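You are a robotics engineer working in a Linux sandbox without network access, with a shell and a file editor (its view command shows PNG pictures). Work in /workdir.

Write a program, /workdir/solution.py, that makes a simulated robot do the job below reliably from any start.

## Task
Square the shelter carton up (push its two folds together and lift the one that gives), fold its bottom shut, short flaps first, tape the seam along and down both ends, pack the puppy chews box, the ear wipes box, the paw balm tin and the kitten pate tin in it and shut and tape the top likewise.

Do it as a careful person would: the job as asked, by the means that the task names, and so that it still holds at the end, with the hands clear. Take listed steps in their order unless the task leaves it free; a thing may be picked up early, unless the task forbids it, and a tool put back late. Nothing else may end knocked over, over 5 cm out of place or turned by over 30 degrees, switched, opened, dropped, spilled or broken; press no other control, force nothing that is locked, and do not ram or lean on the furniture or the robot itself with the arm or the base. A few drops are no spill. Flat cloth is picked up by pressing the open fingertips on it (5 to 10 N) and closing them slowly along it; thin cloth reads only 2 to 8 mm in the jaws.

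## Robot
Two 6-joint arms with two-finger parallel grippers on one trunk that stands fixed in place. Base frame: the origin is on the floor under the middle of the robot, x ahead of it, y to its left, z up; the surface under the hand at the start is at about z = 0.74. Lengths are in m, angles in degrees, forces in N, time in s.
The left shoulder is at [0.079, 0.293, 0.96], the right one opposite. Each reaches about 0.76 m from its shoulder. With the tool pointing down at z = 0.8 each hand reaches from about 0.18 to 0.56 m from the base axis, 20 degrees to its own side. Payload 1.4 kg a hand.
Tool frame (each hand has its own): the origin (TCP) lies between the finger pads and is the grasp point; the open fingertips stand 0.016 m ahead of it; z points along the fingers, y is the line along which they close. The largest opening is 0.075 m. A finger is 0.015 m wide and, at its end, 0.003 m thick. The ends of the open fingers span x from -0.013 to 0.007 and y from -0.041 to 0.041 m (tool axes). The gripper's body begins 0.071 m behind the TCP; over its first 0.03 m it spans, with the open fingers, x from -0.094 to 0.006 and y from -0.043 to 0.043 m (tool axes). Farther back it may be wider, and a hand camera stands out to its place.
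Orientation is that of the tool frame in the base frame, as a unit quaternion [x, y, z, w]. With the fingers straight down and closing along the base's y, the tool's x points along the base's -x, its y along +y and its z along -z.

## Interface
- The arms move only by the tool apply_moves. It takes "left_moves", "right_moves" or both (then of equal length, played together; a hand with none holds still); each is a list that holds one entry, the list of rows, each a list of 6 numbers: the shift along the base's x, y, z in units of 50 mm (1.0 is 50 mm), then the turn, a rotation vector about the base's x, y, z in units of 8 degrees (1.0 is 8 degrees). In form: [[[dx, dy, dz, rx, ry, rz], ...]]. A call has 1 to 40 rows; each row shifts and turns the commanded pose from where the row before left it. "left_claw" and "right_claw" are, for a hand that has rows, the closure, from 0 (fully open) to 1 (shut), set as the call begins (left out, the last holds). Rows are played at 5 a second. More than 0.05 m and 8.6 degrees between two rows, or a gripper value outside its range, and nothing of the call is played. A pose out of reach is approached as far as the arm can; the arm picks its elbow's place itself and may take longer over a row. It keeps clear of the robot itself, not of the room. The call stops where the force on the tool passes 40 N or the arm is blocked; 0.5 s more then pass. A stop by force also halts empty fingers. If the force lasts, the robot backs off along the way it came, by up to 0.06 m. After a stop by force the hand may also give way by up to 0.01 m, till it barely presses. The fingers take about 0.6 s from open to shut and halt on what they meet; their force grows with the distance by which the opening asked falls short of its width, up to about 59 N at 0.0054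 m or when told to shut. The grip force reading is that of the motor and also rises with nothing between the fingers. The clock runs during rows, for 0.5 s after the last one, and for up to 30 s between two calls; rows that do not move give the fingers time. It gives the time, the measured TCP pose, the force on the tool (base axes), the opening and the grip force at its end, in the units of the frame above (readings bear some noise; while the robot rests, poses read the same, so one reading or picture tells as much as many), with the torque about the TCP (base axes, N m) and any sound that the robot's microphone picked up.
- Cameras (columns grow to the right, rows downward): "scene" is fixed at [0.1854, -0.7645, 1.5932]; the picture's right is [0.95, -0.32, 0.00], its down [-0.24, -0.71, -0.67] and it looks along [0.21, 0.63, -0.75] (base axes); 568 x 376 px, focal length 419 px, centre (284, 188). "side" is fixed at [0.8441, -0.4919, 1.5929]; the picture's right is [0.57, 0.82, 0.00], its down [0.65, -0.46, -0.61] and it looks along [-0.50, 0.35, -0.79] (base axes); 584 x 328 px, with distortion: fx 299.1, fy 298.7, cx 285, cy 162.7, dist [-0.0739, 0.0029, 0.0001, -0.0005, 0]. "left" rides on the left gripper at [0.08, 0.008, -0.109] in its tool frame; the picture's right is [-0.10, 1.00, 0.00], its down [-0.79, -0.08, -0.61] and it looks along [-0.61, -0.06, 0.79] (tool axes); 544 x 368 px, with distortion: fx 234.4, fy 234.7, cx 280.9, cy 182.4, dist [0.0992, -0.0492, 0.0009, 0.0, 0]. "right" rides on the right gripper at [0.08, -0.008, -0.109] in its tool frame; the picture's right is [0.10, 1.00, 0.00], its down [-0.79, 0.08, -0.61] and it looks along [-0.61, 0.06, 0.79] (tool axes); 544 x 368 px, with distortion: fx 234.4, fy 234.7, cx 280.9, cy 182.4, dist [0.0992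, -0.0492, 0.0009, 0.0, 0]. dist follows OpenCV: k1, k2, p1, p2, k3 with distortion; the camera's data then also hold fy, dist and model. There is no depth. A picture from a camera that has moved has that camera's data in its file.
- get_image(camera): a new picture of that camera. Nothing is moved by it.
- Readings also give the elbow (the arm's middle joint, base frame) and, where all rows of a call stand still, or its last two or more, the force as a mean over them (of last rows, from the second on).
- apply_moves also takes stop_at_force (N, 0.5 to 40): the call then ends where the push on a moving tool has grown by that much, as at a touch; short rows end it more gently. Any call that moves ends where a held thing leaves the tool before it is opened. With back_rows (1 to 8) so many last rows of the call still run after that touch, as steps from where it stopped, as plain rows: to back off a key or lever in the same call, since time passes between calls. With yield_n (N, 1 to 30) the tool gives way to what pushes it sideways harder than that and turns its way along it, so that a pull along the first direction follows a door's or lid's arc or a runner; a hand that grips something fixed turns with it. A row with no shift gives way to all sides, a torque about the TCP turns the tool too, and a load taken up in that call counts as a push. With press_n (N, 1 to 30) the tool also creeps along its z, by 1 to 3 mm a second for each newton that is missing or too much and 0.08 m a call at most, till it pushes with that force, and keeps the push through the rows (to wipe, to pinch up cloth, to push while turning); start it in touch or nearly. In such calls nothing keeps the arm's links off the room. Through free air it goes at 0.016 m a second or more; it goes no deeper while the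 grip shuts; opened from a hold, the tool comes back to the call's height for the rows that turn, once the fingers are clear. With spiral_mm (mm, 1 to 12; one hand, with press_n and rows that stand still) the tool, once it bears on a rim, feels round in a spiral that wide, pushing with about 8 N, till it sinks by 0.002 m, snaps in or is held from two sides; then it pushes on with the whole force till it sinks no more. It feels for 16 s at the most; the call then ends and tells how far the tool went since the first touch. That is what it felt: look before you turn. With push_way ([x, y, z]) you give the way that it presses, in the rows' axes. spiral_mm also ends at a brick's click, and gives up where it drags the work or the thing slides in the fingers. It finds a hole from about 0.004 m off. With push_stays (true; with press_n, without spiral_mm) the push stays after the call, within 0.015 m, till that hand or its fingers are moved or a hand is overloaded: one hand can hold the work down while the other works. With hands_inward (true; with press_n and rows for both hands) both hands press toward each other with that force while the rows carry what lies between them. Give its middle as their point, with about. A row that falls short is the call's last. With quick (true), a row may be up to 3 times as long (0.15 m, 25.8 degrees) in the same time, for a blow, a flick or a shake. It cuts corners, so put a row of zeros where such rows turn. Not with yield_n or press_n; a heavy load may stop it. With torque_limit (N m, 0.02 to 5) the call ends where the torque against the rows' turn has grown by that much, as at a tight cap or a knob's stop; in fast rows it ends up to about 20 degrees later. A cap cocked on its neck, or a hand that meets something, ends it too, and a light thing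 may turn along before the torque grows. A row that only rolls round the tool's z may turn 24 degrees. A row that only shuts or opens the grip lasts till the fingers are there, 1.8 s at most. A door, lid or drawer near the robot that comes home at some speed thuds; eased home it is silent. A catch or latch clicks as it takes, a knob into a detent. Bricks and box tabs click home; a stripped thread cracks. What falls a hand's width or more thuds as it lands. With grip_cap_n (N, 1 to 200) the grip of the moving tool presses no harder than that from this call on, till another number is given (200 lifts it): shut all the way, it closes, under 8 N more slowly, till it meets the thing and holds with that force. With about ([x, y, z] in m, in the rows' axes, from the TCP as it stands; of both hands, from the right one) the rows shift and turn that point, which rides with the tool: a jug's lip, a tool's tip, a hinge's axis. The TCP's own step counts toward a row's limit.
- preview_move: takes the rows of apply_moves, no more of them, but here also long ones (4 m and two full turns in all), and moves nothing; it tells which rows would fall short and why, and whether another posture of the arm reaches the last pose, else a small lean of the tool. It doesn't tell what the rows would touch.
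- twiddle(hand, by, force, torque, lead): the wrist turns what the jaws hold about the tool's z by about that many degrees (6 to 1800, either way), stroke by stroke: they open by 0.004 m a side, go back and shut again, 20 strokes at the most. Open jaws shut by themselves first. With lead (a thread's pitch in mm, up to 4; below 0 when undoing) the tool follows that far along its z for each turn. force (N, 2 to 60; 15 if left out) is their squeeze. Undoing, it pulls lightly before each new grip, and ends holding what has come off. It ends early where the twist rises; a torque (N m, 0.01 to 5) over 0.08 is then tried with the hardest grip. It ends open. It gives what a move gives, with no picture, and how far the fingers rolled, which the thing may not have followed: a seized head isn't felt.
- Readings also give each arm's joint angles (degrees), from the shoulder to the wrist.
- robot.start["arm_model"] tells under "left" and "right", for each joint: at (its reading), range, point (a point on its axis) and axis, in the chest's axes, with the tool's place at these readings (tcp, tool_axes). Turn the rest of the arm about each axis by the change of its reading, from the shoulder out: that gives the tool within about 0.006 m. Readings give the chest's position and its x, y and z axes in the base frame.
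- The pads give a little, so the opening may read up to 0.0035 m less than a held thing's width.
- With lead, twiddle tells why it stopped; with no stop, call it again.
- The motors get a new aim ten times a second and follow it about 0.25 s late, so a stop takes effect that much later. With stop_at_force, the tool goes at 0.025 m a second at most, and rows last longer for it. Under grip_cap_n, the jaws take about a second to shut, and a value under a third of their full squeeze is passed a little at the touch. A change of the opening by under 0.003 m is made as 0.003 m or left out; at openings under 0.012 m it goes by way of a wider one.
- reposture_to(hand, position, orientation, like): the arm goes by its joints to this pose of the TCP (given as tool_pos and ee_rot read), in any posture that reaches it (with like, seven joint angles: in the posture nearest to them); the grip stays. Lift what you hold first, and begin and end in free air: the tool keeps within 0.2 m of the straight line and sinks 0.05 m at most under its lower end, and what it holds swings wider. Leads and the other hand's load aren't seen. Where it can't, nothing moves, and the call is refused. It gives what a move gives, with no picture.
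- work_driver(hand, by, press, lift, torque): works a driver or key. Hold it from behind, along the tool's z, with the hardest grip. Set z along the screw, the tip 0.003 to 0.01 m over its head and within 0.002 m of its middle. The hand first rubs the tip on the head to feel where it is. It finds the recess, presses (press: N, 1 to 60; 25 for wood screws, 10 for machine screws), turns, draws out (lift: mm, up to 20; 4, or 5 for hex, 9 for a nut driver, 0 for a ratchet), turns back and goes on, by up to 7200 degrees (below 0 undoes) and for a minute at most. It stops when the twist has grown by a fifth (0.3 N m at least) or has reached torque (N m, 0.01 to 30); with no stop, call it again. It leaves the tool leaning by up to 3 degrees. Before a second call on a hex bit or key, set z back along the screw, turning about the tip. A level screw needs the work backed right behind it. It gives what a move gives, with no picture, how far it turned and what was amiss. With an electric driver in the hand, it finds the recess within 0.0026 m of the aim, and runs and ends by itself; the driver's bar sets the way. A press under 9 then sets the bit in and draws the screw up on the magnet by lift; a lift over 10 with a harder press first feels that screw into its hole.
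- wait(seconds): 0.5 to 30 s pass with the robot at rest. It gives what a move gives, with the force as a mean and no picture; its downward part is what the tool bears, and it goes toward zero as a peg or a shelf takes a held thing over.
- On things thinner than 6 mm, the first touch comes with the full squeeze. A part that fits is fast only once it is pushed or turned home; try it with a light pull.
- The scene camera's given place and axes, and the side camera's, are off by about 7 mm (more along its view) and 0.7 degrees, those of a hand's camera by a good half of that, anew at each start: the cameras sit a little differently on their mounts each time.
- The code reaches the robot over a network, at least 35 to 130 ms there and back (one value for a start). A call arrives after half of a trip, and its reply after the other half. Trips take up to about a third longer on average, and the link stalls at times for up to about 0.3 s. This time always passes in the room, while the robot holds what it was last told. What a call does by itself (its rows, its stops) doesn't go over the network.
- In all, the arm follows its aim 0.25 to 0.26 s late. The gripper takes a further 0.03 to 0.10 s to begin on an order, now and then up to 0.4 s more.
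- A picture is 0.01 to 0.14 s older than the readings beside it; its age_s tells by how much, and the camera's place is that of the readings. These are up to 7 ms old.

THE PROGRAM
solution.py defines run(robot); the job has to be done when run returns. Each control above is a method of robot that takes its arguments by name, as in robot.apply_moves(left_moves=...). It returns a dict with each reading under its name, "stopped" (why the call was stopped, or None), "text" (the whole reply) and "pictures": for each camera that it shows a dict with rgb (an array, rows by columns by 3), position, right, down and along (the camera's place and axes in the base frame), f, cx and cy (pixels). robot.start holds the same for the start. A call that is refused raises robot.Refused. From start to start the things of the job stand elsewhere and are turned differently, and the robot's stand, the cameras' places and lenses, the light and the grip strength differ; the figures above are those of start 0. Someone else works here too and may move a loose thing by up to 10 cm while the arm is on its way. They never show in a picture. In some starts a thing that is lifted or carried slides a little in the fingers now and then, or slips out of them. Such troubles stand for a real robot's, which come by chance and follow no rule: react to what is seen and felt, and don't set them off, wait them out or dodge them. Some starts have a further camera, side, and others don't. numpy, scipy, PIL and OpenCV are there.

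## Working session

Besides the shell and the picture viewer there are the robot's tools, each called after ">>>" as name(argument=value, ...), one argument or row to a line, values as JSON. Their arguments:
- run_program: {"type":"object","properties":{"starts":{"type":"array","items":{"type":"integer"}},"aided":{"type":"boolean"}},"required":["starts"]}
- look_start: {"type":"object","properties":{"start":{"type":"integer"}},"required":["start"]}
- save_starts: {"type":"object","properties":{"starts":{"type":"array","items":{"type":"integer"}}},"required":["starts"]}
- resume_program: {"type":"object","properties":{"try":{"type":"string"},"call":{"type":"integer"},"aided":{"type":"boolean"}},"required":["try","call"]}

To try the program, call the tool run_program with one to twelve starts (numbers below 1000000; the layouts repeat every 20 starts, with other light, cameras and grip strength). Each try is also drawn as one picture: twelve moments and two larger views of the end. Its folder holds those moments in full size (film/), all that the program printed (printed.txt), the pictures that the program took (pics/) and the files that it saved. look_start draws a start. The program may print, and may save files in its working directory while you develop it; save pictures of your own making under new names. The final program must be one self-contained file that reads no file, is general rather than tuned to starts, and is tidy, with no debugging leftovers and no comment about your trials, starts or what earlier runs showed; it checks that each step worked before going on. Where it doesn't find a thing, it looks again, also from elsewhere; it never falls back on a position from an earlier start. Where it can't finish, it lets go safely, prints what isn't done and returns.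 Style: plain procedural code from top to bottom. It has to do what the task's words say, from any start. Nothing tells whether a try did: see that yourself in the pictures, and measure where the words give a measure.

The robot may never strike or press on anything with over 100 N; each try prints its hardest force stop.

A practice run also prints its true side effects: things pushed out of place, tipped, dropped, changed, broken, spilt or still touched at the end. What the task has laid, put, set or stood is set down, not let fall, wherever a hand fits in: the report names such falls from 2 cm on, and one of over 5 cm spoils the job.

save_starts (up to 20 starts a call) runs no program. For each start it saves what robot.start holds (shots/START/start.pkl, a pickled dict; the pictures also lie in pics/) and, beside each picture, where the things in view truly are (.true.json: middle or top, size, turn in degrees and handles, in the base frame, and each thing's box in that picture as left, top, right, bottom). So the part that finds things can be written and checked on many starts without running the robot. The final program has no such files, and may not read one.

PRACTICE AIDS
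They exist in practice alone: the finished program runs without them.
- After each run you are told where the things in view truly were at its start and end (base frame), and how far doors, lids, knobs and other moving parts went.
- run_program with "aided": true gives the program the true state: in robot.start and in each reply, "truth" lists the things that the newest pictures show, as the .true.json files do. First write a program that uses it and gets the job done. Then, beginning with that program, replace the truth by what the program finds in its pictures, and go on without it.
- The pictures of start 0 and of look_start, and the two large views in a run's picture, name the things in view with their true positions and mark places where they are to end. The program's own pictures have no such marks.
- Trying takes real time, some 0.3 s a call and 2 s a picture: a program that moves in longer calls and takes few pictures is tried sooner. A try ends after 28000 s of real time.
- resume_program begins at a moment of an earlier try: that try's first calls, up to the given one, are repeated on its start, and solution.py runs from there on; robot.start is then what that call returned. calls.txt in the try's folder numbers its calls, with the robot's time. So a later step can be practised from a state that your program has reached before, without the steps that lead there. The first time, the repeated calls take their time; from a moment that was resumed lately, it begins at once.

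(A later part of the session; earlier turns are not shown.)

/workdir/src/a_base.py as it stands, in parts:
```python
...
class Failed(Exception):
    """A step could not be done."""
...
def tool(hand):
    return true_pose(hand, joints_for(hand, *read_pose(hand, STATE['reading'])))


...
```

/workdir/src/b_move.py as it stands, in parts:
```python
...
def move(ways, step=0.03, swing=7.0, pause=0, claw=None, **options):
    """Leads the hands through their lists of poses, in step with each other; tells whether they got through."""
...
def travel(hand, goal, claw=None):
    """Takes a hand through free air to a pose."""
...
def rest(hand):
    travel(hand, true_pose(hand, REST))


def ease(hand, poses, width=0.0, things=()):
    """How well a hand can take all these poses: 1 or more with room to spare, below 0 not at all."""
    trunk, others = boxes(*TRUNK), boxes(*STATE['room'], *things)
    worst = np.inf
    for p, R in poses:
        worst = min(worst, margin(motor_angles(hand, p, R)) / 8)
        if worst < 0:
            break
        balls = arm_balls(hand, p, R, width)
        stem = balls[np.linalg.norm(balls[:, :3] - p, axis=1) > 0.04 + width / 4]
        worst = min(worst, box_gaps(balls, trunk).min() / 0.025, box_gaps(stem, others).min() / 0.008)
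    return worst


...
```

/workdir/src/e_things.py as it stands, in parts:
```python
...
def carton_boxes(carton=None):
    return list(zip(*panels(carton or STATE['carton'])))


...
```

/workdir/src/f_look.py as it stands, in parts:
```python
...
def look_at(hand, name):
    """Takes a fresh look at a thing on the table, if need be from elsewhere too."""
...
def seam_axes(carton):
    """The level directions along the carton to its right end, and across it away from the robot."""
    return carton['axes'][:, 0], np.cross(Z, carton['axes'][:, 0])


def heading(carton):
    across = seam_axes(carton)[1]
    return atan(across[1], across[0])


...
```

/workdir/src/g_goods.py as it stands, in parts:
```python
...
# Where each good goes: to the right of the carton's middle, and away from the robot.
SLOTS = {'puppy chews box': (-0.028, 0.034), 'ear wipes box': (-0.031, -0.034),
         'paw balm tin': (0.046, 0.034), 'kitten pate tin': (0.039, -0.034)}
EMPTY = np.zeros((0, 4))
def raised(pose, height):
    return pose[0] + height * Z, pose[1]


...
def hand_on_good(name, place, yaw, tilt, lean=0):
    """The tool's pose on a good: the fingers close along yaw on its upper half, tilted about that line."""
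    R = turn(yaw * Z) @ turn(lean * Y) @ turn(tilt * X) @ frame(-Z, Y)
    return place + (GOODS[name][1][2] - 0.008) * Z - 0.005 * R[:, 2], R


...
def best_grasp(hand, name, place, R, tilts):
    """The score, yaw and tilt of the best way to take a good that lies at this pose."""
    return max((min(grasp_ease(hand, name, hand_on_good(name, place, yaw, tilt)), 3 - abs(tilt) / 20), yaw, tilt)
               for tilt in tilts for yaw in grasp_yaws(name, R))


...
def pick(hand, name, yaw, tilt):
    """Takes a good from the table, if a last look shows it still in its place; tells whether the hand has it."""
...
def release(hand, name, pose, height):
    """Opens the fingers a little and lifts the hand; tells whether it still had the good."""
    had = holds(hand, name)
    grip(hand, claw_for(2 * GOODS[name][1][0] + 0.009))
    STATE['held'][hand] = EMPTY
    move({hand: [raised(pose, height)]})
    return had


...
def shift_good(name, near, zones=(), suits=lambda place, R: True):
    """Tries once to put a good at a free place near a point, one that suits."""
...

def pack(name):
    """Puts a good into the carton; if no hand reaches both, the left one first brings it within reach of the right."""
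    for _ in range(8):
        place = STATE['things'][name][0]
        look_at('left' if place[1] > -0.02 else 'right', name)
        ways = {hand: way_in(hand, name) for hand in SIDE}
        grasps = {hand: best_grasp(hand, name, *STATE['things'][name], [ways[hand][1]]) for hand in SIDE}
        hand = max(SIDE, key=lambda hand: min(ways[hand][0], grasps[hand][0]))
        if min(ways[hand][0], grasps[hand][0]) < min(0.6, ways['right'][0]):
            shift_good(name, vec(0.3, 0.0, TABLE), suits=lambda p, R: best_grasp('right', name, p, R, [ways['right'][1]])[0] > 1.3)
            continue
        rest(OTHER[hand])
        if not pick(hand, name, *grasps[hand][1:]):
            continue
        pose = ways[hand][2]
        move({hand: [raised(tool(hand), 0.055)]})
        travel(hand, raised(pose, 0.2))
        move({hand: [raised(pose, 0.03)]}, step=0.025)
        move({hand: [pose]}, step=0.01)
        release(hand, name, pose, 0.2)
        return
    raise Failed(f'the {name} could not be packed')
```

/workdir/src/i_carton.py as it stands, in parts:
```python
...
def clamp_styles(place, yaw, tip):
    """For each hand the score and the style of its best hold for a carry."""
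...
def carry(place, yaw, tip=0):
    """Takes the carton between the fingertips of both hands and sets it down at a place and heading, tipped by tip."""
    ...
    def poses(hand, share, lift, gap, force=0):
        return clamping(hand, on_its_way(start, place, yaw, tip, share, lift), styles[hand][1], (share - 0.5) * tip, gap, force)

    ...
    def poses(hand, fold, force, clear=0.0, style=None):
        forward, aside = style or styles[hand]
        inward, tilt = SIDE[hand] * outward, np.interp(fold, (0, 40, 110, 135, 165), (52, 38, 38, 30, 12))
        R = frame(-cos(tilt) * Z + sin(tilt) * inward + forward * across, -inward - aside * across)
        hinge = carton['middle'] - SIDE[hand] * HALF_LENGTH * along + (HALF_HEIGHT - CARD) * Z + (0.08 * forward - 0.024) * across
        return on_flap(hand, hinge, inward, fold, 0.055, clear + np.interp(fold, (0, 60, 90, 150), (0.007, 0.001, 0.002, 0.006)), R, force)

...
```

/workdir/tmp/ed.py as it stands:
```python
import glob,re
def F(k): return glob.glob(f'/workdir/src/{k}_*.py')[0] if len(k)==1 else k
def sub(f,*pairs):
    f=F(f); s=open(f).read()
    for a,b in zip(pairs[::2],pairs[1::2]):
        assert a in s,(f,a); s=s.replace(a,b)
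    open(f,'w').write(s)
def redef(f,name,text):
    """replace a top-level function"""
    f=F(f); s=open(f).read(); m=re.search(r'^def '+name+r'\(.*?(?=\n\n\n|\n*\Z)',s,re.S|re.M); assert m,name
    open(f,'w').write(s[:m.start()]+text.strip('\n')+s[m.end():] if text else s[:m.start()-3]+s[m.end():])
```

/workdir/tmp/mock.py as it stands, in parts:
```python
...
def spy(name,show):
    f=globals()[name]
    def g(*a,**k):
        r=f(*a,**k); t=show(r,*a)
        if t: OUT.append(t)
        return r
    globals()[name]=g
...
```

```bash
cd /workdir && cat src/i_carton.py src/j_tape.py src/k_run.py
```

```text
# ---------------------------------------------------------------- squaring and turning the carton

def together(poses, steps, **options):
    """Moves both hands through the poses that a function gives for each hand and step."""
    return move({hand: [poses(hand, *step) for step in steps] for hand in SIDE}, **options)


def fold_contacts(carton):
    """Where the flat carton's two folds are pushed, and the tools' axes for it."""
    along, across = seam_axes(carton)
    left = vec(*carton['middle'][:2], TABLE) - (HALF_LENGTH + HALF_WIDTH * cos(carton['shear'])) * along
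    axes = {'left': frame(-Z + tan(38) * along + tan(3) * across, -across),
            'right': frame(-Z - tan(30) * along + tan(10) * across, -across)}
    return left + 0.02 * across, axes


def make_room():
    """Moves goods away from the carton's left fold and from where the carton will stand."""
    along, across = seam_axes(STATE['carton'])
    zones = [(fold_contacts(STATE['carton'])[0] - 0.025 * along + 0.015 * across, 0.045), (STATE['bench'], 0.155)]
    for name in list(GOODS) * 3:
        shape = boxes(*thing_boxes(name, *STATE['things'][name]))
        if any(box_gaps(vec(*at[:2], TABLE, radius - 0.01)[None], shape).min() < 0 for at, radius in zones):
            shift_good(name, STATE['things'][name][0], zones)


def settle(hand, pose):
    """Corrects the aim for what the joints' friction leaves over."""
    aim = pose[0]
    for _ in range(3):
        error = pose[0] - tool(hand)[0]
        if np.linalg.norm(error) > 0.0007:
            aim = aim + np.clip(error, -0.004, 0.004)
            move({hand: [(aim, pose[1])]})


def push_folds():
    """Pushes the two folds together, lifts the right one and bends the creases past square so that they stay."""
    along, _ = seam_axes(STATE['carton'])
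    left, axes = fold_contacts(STATE['carton'])
    hinge = left + 2 * HALF_LENGTH * along
    right = hinge + 2 * HALF_WIDTH * along

    def beside(hand, height):
        return touch(hand, (left - 0.008 * along if hand == 'left' else right + 0.012 * along) + height * Z, axes[hand])

    def squeezing(hand, fold, force):
        if hand == 'left':
            return touch(hand, left - 0.003 * along + floor[hand] * Z, axes[hand], force * along - (2 + 0.1 * force) * Z)
        return touch(hand, fold + 0.002 * along, axes[hand], force * (unit(left - fold) if fold[2] > TABLE + 0.045 else -along))

    def overbending(hand, angle, force):
        lifted = tips['left'] + 0.213 * ((1 - cos(angle)) * along + sin(angle) * Z)
        push = force * unit(tips['right'] - lifted)
        return touch(hand, lifted, held[hand], push + 0.5 * Z) if hand == 'left' else touch(hand, tips[hand], held[hand], -push)

    def parting(hand, gap, height):
        return touch(hand, tips[hand] - SIDE[hand] * gap * along + height * Z * (hand == 'left'), held[hand])

    for hand in SIDE:
        travel(hand, beside(hand, 0.06), claw=1)
    together(beside, [(0.02,), (-0.003,)], step=0.015)
    floor = {hand: fingertip(hand)[2] - TABLE for hand in SIDE}
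    right = right + (floor['right'] + 0.0065) * Z
    ready = touch('right', right + 0.008 * along, axes['right'])
    move({'left': [squeezing('left', right, 0)], 'right': [ready]})
    settle('right', ready)
    for height, force in ((0, 3), (0, 8), (0.015, 14), (0.025, 20)):
        together(squeezing, [(right + height * Z, force)], step=0.006)
    together(squeezing, [(hinge + 2 * HALF_WIDTH * (cos(angle) * along + sin(angle) * Z) + CARD * Z, force)
                         for angle, force in ((20, 15), (30, 12), (45, 9), (60, 7), (75, 6), (90, 6))], step=0.008)
    tips, held = {hand: fingertip(hand) for hand in SIDE}, {hand: tool(hand)[1] for hand in SIDE}
    together(overbending, [(angle, 6) for angle in (8, 16, 25, 34, 39)], step=0.008)
    together(overbending, [(angle, 5) for angle in (34, 25, 16, 8, 0)], step=0.01)
    together(parting, [(0.01, 0.004)], step=0.006)
    move({'right': [parting('right', 0.11, 0)]}, step=0.015)
    move({'left': [parting('left', 0.03, 0.1)]})
    middle = STATE['carton']['middle'] + HALF_WIDTH * (cos(75) - cos(STATE['carton']['shear'])) * along
    return grounded(dict(STATE['carton'], middle=middle, shear=75.0))


def square_up():
    flat = look_at_carton()
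    for _ in range(3):
        STATE['carton'] = push_folds()
        flat = look_at_carton(STATE['carton'], flat)
        if flat['shear'] > 55:
            return
    raise Failed('the carton does not open')


def on_its_way(carton, place, yaw, tip, share, lift=0.0):
    """The carton after this share of a carry to a place and heading, in which it is tipped away from the robot."""
    swing = turn(share * wrap(yaw - heading(carton)) * Z) @ turn(-share * tip * carton['axes'][:, 0])
    return grounded(dict(carton, middle=carton['middle'] + share * (place - carton['middle']), axes=swing @ carton['axes']), lift)


def clamping(hand, carton, style, tipped, gap, force=0):
    """The shut hand against an end wall, level with the carton's centre of mass; tipped counts from the middle of the carry."""
    slant, pitch, follow = style
    along, across = seam_axes(carton)
    inward, pitch = SIDE[hand] * along, pitch + follow * tipped
    R = frame((sin(pitch) * across + cos(pitch) * Z) * cos(slant) + inward * sin(slant), cos(pitch) * across - sin(pitch) * Z)
    R = R @ turn(-SIDE[hand] * (1 - follow) * tipped / sin(slant) * Z)
    skew = -0.003 * SIDE[hand] * (carton['shear'] < 86)
    point = carton['middle'] + carton['axes'] @ [0, 0.011 * (carton['bottom'][FRONT] > 70), skew]
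    point = point - inward * (HALF_LENGTH + CARD + gap + 0.003 * cos(slant))
    return touch(hand, point, R, force * (inward + 0.07 * Z))


def clamp_styles(place, yaw, tip):
    """For each hand the score and the style of its best hold for a carry."""
    stages = [(on_its_way(STATE['carton'], place, yaw, tip, share), (share - 0.5) * tip) for share in (0, 1, 0.5, 0.25, 0.75)]
    near = [things_about() + carton_boxes(carton) for carton, _ in stages]

    def score(hand, style):
        worst = 1.0
        for (carton, tipped), things in zip(stages, near):
            poses = [clamping(hand, carton, style, tipped, gap) for gap in (0, 0.02)]
            worst = min(worst, ease(hand, poses, things=things), margin(motor_angles(hand, *clamping(hand, carton, style, tipped, 0, 7))) / 6)
            if worst < 0:
                break
        return worst

    styles = sorted(itertools.product((38, 46, 55, 31, 25), range(110, 195, 4), (1.0, 0.76, 0.6) if tip else (1.0,)),
                    key=lambda style: abs(style[0] - 38) / 10 + abs(style[1] - 158) / 30 - 5 * style[2])
    best = {}
    for hand in SIDE:
        for style in styles:
            best[hand] = max(best.get(hand, (-np.inf,)), (score(hand, style), style))
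            if best[hand][0] >= 1:
                break
    return best


def carry(place, yaw, tip=0):
    """Takes the carton between the fingertips of both hands and sets it down at a place and heading, tipped by tip."""
    styles = clamp_styles(place, yaw, tip)
    if tip and min(styles.values())[0] < 0.6:
        carry(place, yaw)
        styles = clamp_styles(place, yaw, tip)
    if min(styles.values())[0] < 0.1:
        raise Failed('no posture to carry the carton')
    start = STATE['carton']

    def poses(hand, share, lift, gap, force=0):
        return clamping(hand, on_its_way(start, place, yaw, tip, share, lift), styles[hand][1], (share - 0.5) * tip, gap, force)

    for hand in SIDE:
        travel(hand, poses(hand, 0, 0.01, 0.035), claw=1)
    together(poses, [(0, 0, 0.012)])
    together(poses, [(0, 0, 0), (0, 0, 0, 7)], step=0.006)
    together(poses, [(share, 0.022 if tip else 0.012, 0, 7) for share in np.linspace(0, 1, 10)], step=0.015, swing=5)
    together(poses, [(1, 0.003, 0, 7)], step=0.005)
    together(poses, [(1, 0.003, 0), (1, 0.003, 0.035)], step=0.008)
    STATE['carton'] = on_its_way(start, place, yaw, tip, 1)
    look_at_carton(STATE['carton'], start)


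def tip_over():
    """Tips the carton a quarter turn away from the robot."""
    before = STATE['carton']['axes'][2]
    for _ in range(3):
        carry(STATE['bench'], 0, 90)
        if STATE['carton']['axes'][2] @ before < 0.5:
            return
    raise Failed('the carton could not be turned')


def stand_at(place, yaw):
    for _ in range(3):
        carton = STATE['carton']
        if np.linalg.norm((carton['middle'] - place)[:2]) > 0.02 or abs(wrap(heading(carton) - yaw)) > 4:
            carry(place, yaw)


# ---------------------------------------------------------------- folding the flaps

def on_flap(hand, hinge, inward, fold, reach, clear, R, force):
    """The fingertips on the outside of an upper flap that is folded this far."""
    along, push = cos(fold) * Z + sin(fold) * inward, cos(fold) * inward - sin(fold) * Z
    return touch(hand, hinge + reach * along - (CARD + clear) * push, R, force * push)


def with_flaps(carton, long=None, short=None):
    flaps = carton[upper_end(carton)]
    return carton | {upper_end(carton): np.r_[flaps[:2] if long is None else [long] * 2, flaps[2:] if short is None else [short] * 2]}


def push_short_flaps():
    """Pushes both short flaps in at once, and far down, so that they spring back to about level."""
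    carton = STATE['carton']
    along, across = seam_axes(carton)
    outward = carton['axes'] @ [sin(carton['shear']), 0, -cos(carton['shear'])]

    def poses(hand, fold, force, clear=0.0, style=None):
        forward, aside = style or styles[hand]
        inward, tilt = SIDE[hand] * outward, np.interp(fold, (0, 40, 110, 135, 165), (52, 38, 38, 30, 12))
        R = frame(-cos(tilt) * Z + sin(tilt) * inward + forward * across, -inward - aside * across)
        hinge = carton['middle'] - SIDE[hand] * HALF_LENGTH * along + (HALF_HEIGHT - CARD) * Z + (0.08 * forward - 0.024) * across
        return on_flap(hand, hinge, inward, fold, 0.055, clear + np.interp(fold, (0, 60, 90, 150), (0.007, 0.001, 0.002, 0.006)), R, force)

    push = [(0, 0), (5, 1.5)] + [(fold, 3.5) for fold in range(15, 136, 15)] + [(148, 4), (160, 4)]
    walls = things_about() + carton_boxes()[:6]
    styles = {hand: choose(itertools.product((0.15, 0.3, 0.0, 0.45, -0.15), (0.5, 0.2, 0.9)),
                           lambda style: ease(hand, [poses(hand, fold, force, style=style) for fold, force in push[::-2] + [(0, 0)]], things=walls),
                           'fold the short flaps') for hand in SIDE}
    for hand in SIDE:
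        travel(hand, poses(hand, 0, 0, 0.03), claw=1)
    together(poses, push, step=0.008, pause=8)
    together(poses, [(fold, 0) for fold in (135, 110, 90, 70, 50, 20)], step=0.012)
    return with_flaps(carton, short=82.0)


def push_long_flaps():
    """Creases both long flaps at once; they spring back about half way."""
    carton = STATE['carton']
    along, across = seam_axes(carton)

    def poses(hand, fold, force, reach=0.062, clear=0.0, style=None):
        forward, slant = style or styles[hand]
        inward = SIDE[hand] * across
        R = frame(-Z + SIDE[hand] * tan(slant) * along + forward * across, -across)
        hinge = carton['middle'] - HALF_WIDTH * inward + HALF_HEIGHT * Z
        return on_flap(hand, hinge, inward, fold, reach, clear + np.interp(fold, (0, 60, 90), (0.014, 0.004, 0.001)), R, force)

    push = [(0, 0), (6, 2), (15, 5), (30, 6), (45, 6), (60, 6), (75, 6), (90, 6)]
    styles = {hand: choose(itertools.product((0.55, 0.4), (36, 44, 52)),
                           lambda style: ease(hand, [poses(hand, fold, force, style=style) for fold, force in push], things=things_about()),
                           'fold the long flaps') for hand in SIDE}
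    for hand in SIDE:
        travel(hand, poses(hand, 0, 0, 0.1, 0.01), claw=1)
    together(poses, [(0, 0, 0.062, 0.01), *push], step=0.008, pause=5)
    together(poses, [(70, 2), (50, 0), (35, 0), (20, 0, 0.1)], step=0.01)
    return with_flaps(dict(carton, shear=89.0), long=44.0)


def fold_short_flaps():
    for _ in range(3):
        before = STATE['carton']
        carton = look_at_carton(push_short_flaps(), before)
        if carton[upper_end(carton)][2:].min() > 65:
            return
    raise Failed('the short flaps do not stay folded')


def fold_long_flaps():
    for _ in range(3):
        before = STATE['carton']
        carton = look_at_carton(push_long_flaps(), before)
        if carton[upper_end(carton)][:2].min() > 35:
            return
    raise Failed('the long flaps do not stay folded')


# ---------------------------------------------------------------- taping

END = HALF_LENGTH + CARD
TAIL = 0.052


def seam_point(carton, right, away, up):
    """A point given from the middle of the shut flaps' outer face."""
    along, across = seam_axes(carton)
    return carton['middle'] + right * along + away * across + (HALF_HEIGHT + CARD + up) * Z


def gun_at(carton, right, up, lean):
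    """The gun's pose with its roller at a point of the seam and its handle leaning to the left.

    Low on the left wall it also cants away from the robot, which keeps the wrist off the trunk."""
    along = seam_axes(carton)[0]
    ahead, back = sin(lean) * along - cos(lean) * Z, cos(lean) * along + sin(lean) * Z
    point = seam_point(carton, right, 0, up)
    cant = np.interp(point[2] - TABLE, (0.055, 0.1), (8, 0)) * (right < 0)
    R = turn(-cant * along) @ np.column_stack([ahead, back, np.cross(ahead, back)])
    return point - R @ ROLLER, R


def rolling(carton, right, up, lean, leftward=0, down=0):
    return carrying_gun(*gun_at(carton, right, up, lean), -leftward * seam_axes(carton)[0] - down * Z)


def roller_place():
    """How far to the right of the seam's middle, and how far above it, the roller is."""
    p, R = gun_in_hand()
    offset = p + R @ ROLLER - seam_point(STATE['carton'], 0, 0, 0)
    return offset @ seam_axes(STATE['carton'])[0], offset[2]


def roll(*steps, step=0.006):
    move({'right': [rolling(STATE['carton'], *each) for each in steps]}, step=step)


def holding(carton, up, force=0):
    """The left hand with a finger on each long flap, near their left ends."""
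    along = seam_axes(carton)[0]
    return touch('left', seam_point(carton, -0.085, 0, up), frame(-Z + tan(35) * along, -along), -force * Z)


def hold_flaps():
    carton = STATE['carton']
    travel('left', holding(carton, 0.082), claw=0)
    move({'left': [holding(carton, 0.047), holding(carton, 0.03, 6)]}, step=0.01)
    for up, force, claw in ((0.017, 11, 0.25), (0.005, 13, 0.5), (0.0, 13, 0.6)):
        move({'left': [holding(carton, up, force)]}, step=0.005, claw=claw, grip_cap_n=200)
    STATE['carton'] = with_flaps(carton, 90.0, 90.0)


def last_edge(lean):
    """The roller's steps over the left edge and down the left wall."""
    r = ROLLER_RADIUS
    over = [(-END - r * sin(a), r * cos(a), lean - 8 * cos(a), -7 * sin(a), 7 * cos(a)) for a in range(0, 91, 15)]
    return [(-0.07, r, lean - 20, 0.5, 7), *over, (-END - r, -TAIL, lean, -7, 0.5)]


def bracing(carton, style, up, force=0 * Z):
    """The shut left hand on the far flap, where it steadies the carton while the gun passes."""
    right, bearing, tilt, spin = style
    lean = turn(bearing * Z) @ seam_axes(carton)[0]
    return touch('left', seam_point(carton, right, 0.055, up), frame(tan(tilt) * lean - Z, -lean) @ turn(spin * Z), force)


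def brace_style(carton, lean):
    """The score and style of the best way to steady the carton."""
    place, axes = STATE['gun grasp']
    guns = [gun_at(carton, *step[:3]) for step in last_edge(lean)[::2]]
    passing = np.vstack([body('right', p + R @ place, R @ axes) for p, R in guns])
    walls = carton_boxes(carton)

    def score(style):
        pose = bracing(carton, style, 0.002)
        reach = ease('left', [pose, raised(pose, 0.03)], things=walls)
        return reach - 9 if reach < 0 else min(reach, ball_gap(arm_balls('left', *pose, 0.0), passing) / 0.025, 2.5 - style[2] / 40)

    return max((score(style), style) for style in itertools.product((-0.06, -0.03, 0.0, 0.03), range(-80, 1, 10), (35, 45, 55, 65), range(-90, 31, 20)))


def tape_seam():
    """Holds the flaps shut and tapes up the right wall, along the seam and down the left wall."""
    r, lean = ROLLER_RADIUS, 54
    take_gun(1)
    move({'right': [carrying_gun(*raised(gun_in_hand(), 0.06))]})
    hold_flaps()
    carton = STATE['carton']
    travel('right', rolling(carton, END + r + 0.04, -TAIL + 0.01, -5))
    roll((END + r, -TAIL, -5), (END + r, -TAIL, -5, 7))
    roll((END + r, -0.012, -5, 7, -1))
    at_wall = roller_place()[0]
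    for up in np.arange(-0.009, 0.03, 0.003):
        roll((END + r, up, -5, 6.5, -1))
        if roller_place()[0] < at_wall - 0.014:
            break
    roll((roller_place()[0], r, -3, 2.5, 7), (0.02, r, 5, 2, 7), (0.0, r, 5, 1, 7))
    p, R = tool('left')
    move({'left': [(p + 0.003 * Z, R), (p + 0.02 * Z, R)]}, step=0.005)
    move({'left': [(p + 0.06 * Z - 0.08 * seam_axes(carton)[0], R)]})
    rest('left')
    roll(last_edge(lean)[0])
    style = brace_style(carton, lean)[1]
    travel('left', bracing(carton, style, 0.03), claw=1)
    move({'left': [bracing(carton, style, 0.002), bracing(carton, style, 0.002, -14 * Z)]}, step=0.008)
    for step in last_edge(lean)[1:]:
        counter = -14 * Z + 0.6 * step[3] * seam_axes(carton)[0]
        move({'left': [bracing(carton, style, 0.002, counter)], 'right': [rolling(carton, *step)]}, step=0.006)
    move({'left': [bracing(carton, style, 0.002, -8 * Z)], 'right': [rolling(carton, -END - r - 0.012, -TAIL, lean)]}, step=0.008)
    move({'left': [bracing(carton, style, 0.002), bracing(carton, style, 0.04)]}, step=0.01)
    rest('left')
    roll((-END - r - 0.03, 0.06, lean), (-END, 0.09, 20), step=0.025)
    travel('right', carrying_gun(*raised(STATE['gun park'], 0.07)))
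    lay_gun(*STATE['gun park'])
    look_at_carton()


# ---------------------------------------------------------------- the job

def begin(robot):
    start = robot.start
    STATE.update(robot=robot, reading=start, things={}, held={hand: EMPTY for hand in SIDE},
                 aim={hand: read_pose(hand, start) for hand in SIDE},
                 arms={hand: dict(offsets=np.zeros(6), shift=np.zeros(3)) for hand in SIDE},
                 mounts={name: np.zeros(6) for name in start['pictures']})


def choose_bench():
    """Chooses where on the table the carton is worked on."""
    edge, inward = STATE['edge'], STATE['inward']
    place = vec(0.40, -0.17, TABLE)
    depth = (place - edge) @ inward
    STATE['bench'] = place + (np.clip(depth, 0.115, 0.2) - depth) * inward


def job():
    """The steps of the job, each with its name."""
    def shut(end):
        return [(f'fold the short {end} flaps', fold_short_flaps), (f'fold the long {end} flaps', fold_long_flaps),
                ('turn the seam toward the gun', lambda: stand_at(STATE['bench'], 38)), (f'tape the {end}', tape_seam)]

    return [('find the things', survey), ('choose a place to work', choose_bench), ('make room', make_room),
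            ('lay the tape gun ready', park_gun), ('square the carton up', square_up), ('stand the carton bottom up', tip_over),
            *shut('bottom'), ('lay the carton on its side', tip_over), ('stand the carton upright', tip_over),
            *[(f'pack the {name}', functools.partial(pack, name)) for name in GOODS],
            *shut('top'), ('put the tape gun back', put_gun_back)]


def run(robot):
    begin(robot)
    steps = job()
    try:
        while steps:
            steps[0][1]()
            steps.pop(0)
    except (Failed, robot.Refused) as trouble:
        print(f'Stopped: {trouble}. Not done: ' + ', '.join(name for name, _ in steps) + '.')
```

```bash
cd /workdir && cat tmp/new.py tmp/mock.py tmp/spies.py tmp/lab.py tmp/all.sh tmp/two.sh; cat mk.sh mkr.sh; nproc; cat tmp/t.py
```

```text
import pickle, json, glob, sys, os, time
for f in sorted(glob.glob('/workdir/src/*.py')): exec(open(f).read())
np.set_printoptions(precision=4, suppress=True, linewidth=200)
fm=lambda v: ','.join(f'{x:.0f}' if abs(x) > 0.5 else '0' for x in np.ravel(v))
def load_start(s): return pickle.load(open(f'/workdir/shots/{s}/start.pkl','rb'))
def start_truth(s):
    d={}
    for f in glob.glob(f'/workdir/shots/{s}/pics/*.true.json'):
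        for t in json.load(open(f))['things']: d[t['name'].replace('shelter carton ','')]=t
    return d
class Fake: pass
def fresh(st):
    r=Fake(); r.start=st; STATE.clear()
    STATE.update(robot=r,reading=st,arms={h:dict(offsets=np.zeros(6),shift=np.zeros(3)) for h in SIDE},mounts={n:np.zeros(6) for n in st['pictures']},held={h:np.zeros((0,4)) for h in SIDE},aim={h:read_pose(h,st) for h in SIDE},things={})
def old_shot(f):
    f=f.rsplit('.',1)[0]; d=pickle.load(open(f+'.pkl','rb')); p=d['pic']; p['rgb']=cv2.imread(f+'.png')[...,::-1].copy(); STATE['reading']=d['last']; return prepared(f.split('_')[-1],p)
"""kinematic run of the whole job without perception: python3 tmp/mock.py layouts..."""
exec(open('/workdir/tmp/new.py').read())
import traceback
LAY=pickle.load(open('/workdir/tmp/lay.pkl','rb'))
class Mock:
    class Refused(Exception): pass
    def __init__(s,start): s.start=start; s.r={k:v for k,v in start.items() if k!='pictures'}; s.r['stopped']=None; s.c={h:read_pose(h,start) for h in SIDE}; s.n=0
    def apply_moves(s,**k):
        for h in SIDE:
            if h+'_moves' in k:
                p,R=s.c[h]; rows=k[h+'_moves'][0]; assert 1<=len(rows)<=40
                for row in rows:
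                    assert np.linalg.norm(row[:3])<=1.0001 and np.linalg.norm(row[3:])<=1.07,row
                    p=p+np.array(row[:3])*.05; R=turn(np.array(row[3:])*8)@R
                s.c[h]=p,R; s.r[h+'_tool_pos']=list(p); s.r[h+'_ee_rot']=list(Rotation.from_matrix(R).as_quat())
                e=UNL.get(tuple(true_pose(h,joints_for(h,p,R))[0].round(2)))
                if e: p,R=chain(h,motor_angles(h,*e))[:2]; s.r[h+'_tool_pos']=list(p); s.r[h+'_ee_rot']=list(Rotation.from_matrix(R).as_quat())
                if h+'_claw' in k:
                    w=(1-k[h+'_claw'])*.075
                    for n,(c,A) in STATE['things'].items():
                        if np.linalg.norm((c+A@HANDLE if n==GUN else c)-p)<.025: w=max(w,.022 if n==GUN else 2*GOODS[n][1][0])
                    s.r[h+'_gripper_width']=w
        s.n+=1; s.r['clock']+=.7+.2*len(rows); return dict(s.r)
UNL={}; loaded0=loaded
def loaded(h,p,R,F):
    o=loaded0(h,p,R,F); UNL[tuple(o[0].round(2))]=(p,R); return o
def photograph(*n): STATE['np']=STATE.get('np',0)+len(n); return []
def spot(*a): return 1.0
def fit_carton(pics,g): fit_carton.k=getattr(fit_carton,'k',0)+1; return g,1-fit_carton.k*1e-5
def survey():
    e=LAY[L]; STATE['carton']=dict(middle=e['c'],axes=turn(e['yaw']*Z),shear=2.,bottom=np.zeros(4),top=np.zeros(4)); i=e['into']; A=np.array([i,np.cross(Z,i),Z])
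    edge=vec(*e['c'][:2],TABLE); edge=edge+(e['edge']-edge@i)*i; STATE.update(edge=edge,inward=i,room=[(edge+.5*i-.04*Z,A,(.5,1.5,.04)),(edge+.47*i,A,(.1,1.5,.28))])
    for n,t in e['items'].items(): STATE['things'][n]=vec(*t['centre']),turn(t['yaw']*Z)
    R=turn(e['gy']*Z); STATE['things'][GUN]=vec(*e['hub'],TABLE+GUN_HEIGHT)-R@ROLL,R
    for h in SIDE: grip(h,1); rest(h)
OUT=[]
def spy(name,show):
    f=globals()[name]
    def g(*a,**k):
        r=f(*a,**k); t=show(r,*a)
        if t: OUT.append(t)
        return r
    globals()[name]=g
if os.path.exists('/workdir/tmp/spies.py'): exec(open('/workdir/tmp/spies.py').read())
def setup(l):
    global L; L=l; STATE.clear(); OUT.clear(); m=Mock(load_start(l)); begin(m); return m
if __name__=='__main__':
  for l in map(int,sys.argv[1:]):
    m=setup(l); t0=time.time()
    for k,(name,f) in enumerate(job()):
        try: f()
        except Failed as e: OUT.append(f'FAIL {k} {name}: {e} @'+'<'.join(f'{x.name}:{x.lineno}' for x in traceback.extract_tb(e.__traceback__)[-1:0:-1] if x.name!='g')); break
    print(l,f"{m.r['clock']:.0f}s {m.n}c {STATE.get('np')}p cpu{time.time()-t0:.0f}",*OUT,flush=True)
spy('clamp_styles',lambda r,*a: 'C%d(%s)'%(a[2],' '.join(f'{v[0]:.1f}:{v[1][0]},{v[1][1]},{v[1][2]}' for v in r.values())))
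spy('shift_good',lambda r,*a: 'shift-'+a[0].split()[1])
spy('way_in',lambda r,*a: f'in{a[0][0]}{r[0]:.1f}/{r[1]}' if r[0]>-1 else '')
spy('brace_style',lambda r,*a: f'B{r[0]:.1f}{r[1]}')
spy('choose',lambda r,o,s,w: f'[{w} {s(r):.1f}]' if s(r)<1 else '')
__name__='lab'; exec(open('/workdir/tmp/mock.py').read())
setup(13)
def stage(x,y,yaw,k,depth=None,short=None,long=None):
    """carton after k quarter tips"""
    edge=vec(x-(depth or np.interp(x,[.38,.42],[.2,.115])),y,TABLE); STATE.update(edge=edge,inward=X,things={},room=[(edge+.5*X-.04*Z,np.eye(3),(.5,1.5,.04)),(edge+.47*X,np.eye(3),(.1,1.5,.28))])
    c=dict(middle=vec(x,y,1),axes=turn(yaw*Z)@turn(90*k*Y)@turn(-90*Z),shear=90. if k else 78.,bottom=np.full(4,90.*(k>1)),top=np.zeros(4))
    STATE['carton']=grounded(with_flaps(c,long,short)); return STATE['carton']
def why(hand,poses,width=0.,things=()):
    o=[]
    for i,(p,R) in enumerate(poses):
        q=motor_angles(hand,p,R); m=np.minimum(q-Q_LOW,Q_HIGH-q); o.append((m.min()/8,f'#{i} j{m.argmin()+1}={q[m.argmin()]:.0f}'))
        b=arm_balls(hand,p,R,width); stem=b[np.linalg.norm(b[:,:3]-p,axis=1)>.04+width/4]
        for bs,sh,sc,nm in ((b,boxes(*TRUNK),.025,'trunk'),(stem,boxes(*STATE['room'],*things),.008,'box')):
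            g=np.array([box_gaps(e[None],sh) for e in bs]); k,j=np.unravel_index(g.argmin(),g.shape); o.append((g.min()/sc,f'#{i} {nm}{j} {g.min()*1000:.0f}mm ball {fm(1000*R.T@(bs[k,:3]-p))}'))
    return ' | '.join(f'{a:.1f} {b}' for a,b in sorted(o)[:3])
export OMP_NUM_THREADS=1 OPENBLAS_NUM_THREADS=1; cd /workdir; python3 tmp/mock.py ${1:-0 1 2 3 4 5 6 7 8 9} > tmp/o0 2>&1 & python3 tmp/mock.py ${2:-10 11 12 13 14 15 16 17 18 19} > tmp/o1 2>&1; wait; cat tmp/o0 tmp/o1
export OMP_NUM_THREADS=1 OPENBLAS_NUM_THREADS=1; cd /workdir; python3 ${1:-tmp/t.py} 0 > tmp/o0 2>&1 & python3 ${1:-tmp/t.py} 1 > tmp/o1 2>&1; wait; cat tmp/o0 tmp/o1
#!/bin/bash
cd /workdir; cat dev/lib0.py dev/kin.py dev/lib1.py "$@" > solution.py; python3 -m py_compile solution.py
#!/bin/bash
# mkr.sh RUNNUMBER N files... : build for a resume after the program's log entry N of that run
cd /workdir; d=$(ls -d runs/$1_*); n=$2; shift 2
cat dev/lib0.py dev/kin.py dev/lib1.py "$@" > solution.py
python3 - $d $n <<'P'
import sys,re
exec(open('/workdir/tmp/base.py').read())
d,n=sys.argv[1],int(sys.argv[2]); es=[e for e in trace(d) if e['n']<=n]; e=es[-1]
open('/workdir/solution.py','a').write('\nRESUME = '+repr({h:(p.tolist(),R.tolist()) for h,(p,R) in e['cmd'].items()})+'\n')
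c=[l.split() for l in open(d+'/calls.txt') if re.match(r'\d+ ',l)]
print('resume',d[5:],'call',[l[0] for l in c if abs(float(l[1])-e['r']['clock'])<0.11 and l[3]=='apply_moves'])
P
python3 tmp/dry.py $d $n
2
exec(open('/workdir/tmp/lab.py').read())
STATE['gun grasp']=pl,ax=hand_on_gun(0*Z,np.eye(3),1); STATE['held']['right']=placed(GUN_BALLS,-ax.T@pl,ax.T); r=ROLLER_RADIUS
k=(1,3)[int(sys.argv[1])]
def tape(c,lean,l0):
    st=[(END+r,-TAIL,l0,7,0),(END+r,0,l0,7,0),(.1,r,l0,2,7),(0,r,l0+10,1,7)]+last_edge(lean)[::2]
    P=[(p+R@pl,R@ax) for p,R in (gun_at(c,*s[:3]) for s in st)]
    m=[margin(motor_angles('right',*rolling(c,*s)))/5 for s in st]; e=ease('right',P,.02,carton_boxes(c))
    return min(e,min(m)),(why('right',P,.02,carton_boxes(c)).split(' |')[0].split(' ball')[0].split(' ',1)[1] if e<min(m) else f'L#{np.argmin(m)}'),l0
for x,P in ((.35,(24,28,32,36)),(.39,(28,33,38,43)),(.44,(33,38,43,48)),(.485,(38,43,48,53))):
  for y in (-.12,-.16,-.20):
    o=f'{k} {x} {y}'
    for psi in P:
        c=stage(x,y,psi,k,short=90,long=90); b=tape(c,52,-5); STATE['reading']['right_gripper_width']=.02; B=brace_style(c,52); C=min(clamp_styles(c['middle'],psi-20,0).values()); o+=f' |{psi} {min(b[0],1.5):3.1f} B{B[0]:4.1f} {B[1][0]*100:2.0f} C{C[0]:4.1f}'
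    print(o)
```

View /workdir/start0/pics/000_scene.png

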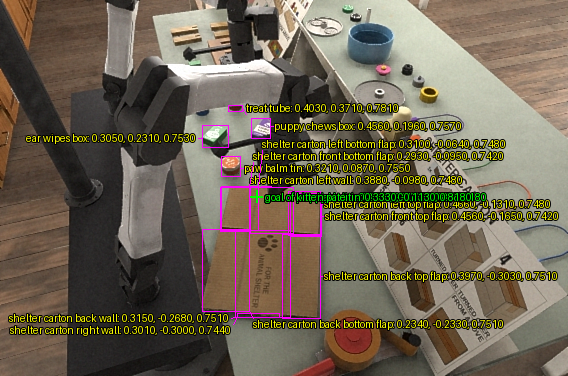

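```bash
cd /workdir && git init -q 2>/dev/null; printf 'runs\nshots\npics\nstart0\n__pycache__\n*.png\n*.pkl\n' > .gitignore; git add -A >/dev/null 2>&1; git -c user.name=a -c user.email=a@b commit -qm "skeleton" ; cat > tmp/t.py <<'EOF'
exec(open('tmp/ed.py').read())
sub('b',"> 0.04 + width / 4]","> 0.05]")
sub('/workdir/tmp/lab.py',">.04+width/4]",">.05]")
sub('g',"""SLOTS = {'puppy chews box': (-0.028, 0.034), 'ear wipes box': (-0.031, -0.034),
         'paw balm tin': (0.046, 0.034), 'kitten pate tin': (0.039, -0.034)}""",
"""SLOTS = {'puppy chews box': (-0.042, 0.035), 'ear wipes box': (0.041, 0.034),
         'paw balm tin': (-0.044, -0.024), 'kitten pate tin': (0.017, -0.022)}""",
"    return place + (GOODS[name][1][2] - 0.008) * Z - 0.005 * R[:, 2], R","    return place + (GOODS[name][1][2] - 0.011) * Z - FINGER * R[:, 2], R",
"GOODS[name][1][0] + 0.009))","GOODS[name][1][0] + 0.006))")
redef('g','way_in','''
def way_in(name):
    """The score, tilt and pose with which the right hand can best lower a good to its slot between the upright flaps."""
    carton, half = STATE['carton'], GOODS[name][1]
    along, across = seam_axes(carton)
    place = carton['middle'] + SLOTS[name][0] * along + SLOTS[name][1] * across + (CARD + half[2] + 0.011 - HALF_HEIGHT) * Z
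    walls, ways = carton_boxes(), []
    skews = (0, -12, 12, -24, 24) if name.endswith('tin') else (0, -6, 6)
    for side, skew, tilt, lean in itertools.product((0, 180), skews, range(-18, 25, 6), range(-15, 16, 5)):
        pose = hand_on_good(name, place, heading(carton) + side + skew, tilt, lean)
        ways.append((ease('right', [raised(pose, h) for h in (0, 0.05, 0.1, 0.19)], 2 * half[0] + 0.004, walls), tilt, pose))
    return max(ways, key=lambda way: way[0])
''')
redef('g','pack','''
def pack(name):
    """Puts a good into the carton with the right hand; if need be it is first brought within that hand's reach."""
    _, tilt, pose = way_in(name)
    tilts = (tilt, tilt - 6, tilt + 6)
    for _ in range(8):
        look_at('left' if STATE['things'][name][0][1] > 0.05 else 'right', name)
        grasp = best_grasp('right', name, *STATE['things'][name], tilts)
        if grasp[0] < 0.6:
            shift_good(name, vec(0.3, 0.0, TABLE), suits=lambda p, R: best_grasp('right', name, p, R, tilts)[0] > 1.3)
            continue
        rest('left')
        if not pick('right', name, *grasp[1:]):
            continue
        move({'right': [raised(tool('right'), 0.055)]})
        travel('right', raised(pose, 0.19))
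        move({'right': [raised(pose, 0.03)]}, step=0.025)
        move({'right': [pose]}, step=0.01)
        release('right', name, pose, 0.19)
        return
    raise Failed(f'the {name} could not be packed')
''')
sub('i',"""    if tip and min(styles.values())[0] < 0.6:
        carry(place, yaw)
        styles = clamp_styles(place, yaw, tip)
""","", "for gap in (0, 0.02)]","for gap in (0, 0.025)]","poses(hand, 0, 0.01, 0.035)","poses(hand, 0, 0.01, 0.025)","(1, 0.003, 0.035)]","(1, 0.003, 0.025)]")
redef('i','tip_over','''
def tip_over():
    """Tips the carton a quarter turn away from the robot."""
    before = STATE['carton']['axes'][2]
    for _ in range(5):
        score, yaw = max((min(clamp_styles(STATE['bench'], yaw, 90).values())[0], yaw) for yaw in (-10, -3, 4))
        placed_well = np.linalg.norm((STATE['carton']['middle'] - STATE['bench'])[:2]) < 0.02 and abs(heading(STATE['carton']) + 3) < 5
        if score < 0.5 and not placed_well:
            carry(STATE['bench'], -3)
        else:
            carry(STATE['bench'], yaw, 90)
        if STATE['carton']['axes'][2] @ before < 0.5:
            return
    raise Failed('the carton could not be turned')
''')
sub('k',"vec(0.40, -0.17, TABLE)","vec(0.41, -0.17, TABLE)","0.115, 0.2) - depth) * inward","0.115, 0.21) - depth) * inward\n    STATE['slew'] = np.interp(STATE['bench'][0], (0.35, 0.39, 0.44, 0.49), (31, 37, 40, 41))","STATE['bench'], 38)","STATE['bench'], STATE['slew'])")
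sub('j',"right, 0.055, up)","right, 0.048, up)","(-0.06, -0.03, 0.0, 0.03), range","(-0.06, -0.03, 0.0), range","2.5 - style[2] / 40)","2.5 - style[2] / 40 + 5 * style[0])")
open('tmp/spies.py','w').write('''spy('carry',lambda r,*a: 'C%d/%d'%(a[1],a[2] if len(a)>2 else 0))
spy('shift_good',lambda r,*a: 's-'+a[0].split()[1])
spy('way_in',lambda r,*a: f'in{r[0]:.1f}/{r[1]}')
spy('brace_style',lambda r,*a: f'B{r[0]:.1f}')
spy('choose',lambda r,o,s,w: f'[{w} {s(r):.1f}]' if s(r)<.7 else '')
''')
EOF
python3 tmp/t.py && time sh tmp/all.sh "13 0" "3 6"
```

```text
13 771s 288c 55p cpu27 C-10/90 C38/0 B1.1 C-10/90 C4/90 in0.7/18 in0.9/-18 s-wipes [look 0.5] in0.2/-18 in0.3/-6 s-pate C38/0 B1.1
0 415s 151c 36p cpu21 C-3/0 C-3/90 C37/0 B1.1 C-3/0 C4/90 C4/90 in0.7/18 FAIL 12 pack the puppy chews box: no way to move the puppy chews box @shift_good:100<pack:136
3 431s 157c 34p cpu20 C-10/90 C38/0 B1.1 C-10/90 C4/90 in0.7/18 s-chews in0.9/-18 FAIL 13 pack the ear wipes box: no way to move the ear wipes box @shift_good:100<pack:136
6 786s 303c 61p cpu36 C-3/0 C-3/90 C31/0 B1.1 C-3/0 C4/90 C4/90 in0.7/18 in0.9/-18 s-wipes [look 0.4] in0.4/-18 s-balm in0.3/-6 C31/0 B1.0bash: git: command not found

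real	0m55.590s
user	1m42.222s
sys	0m0.971s
```

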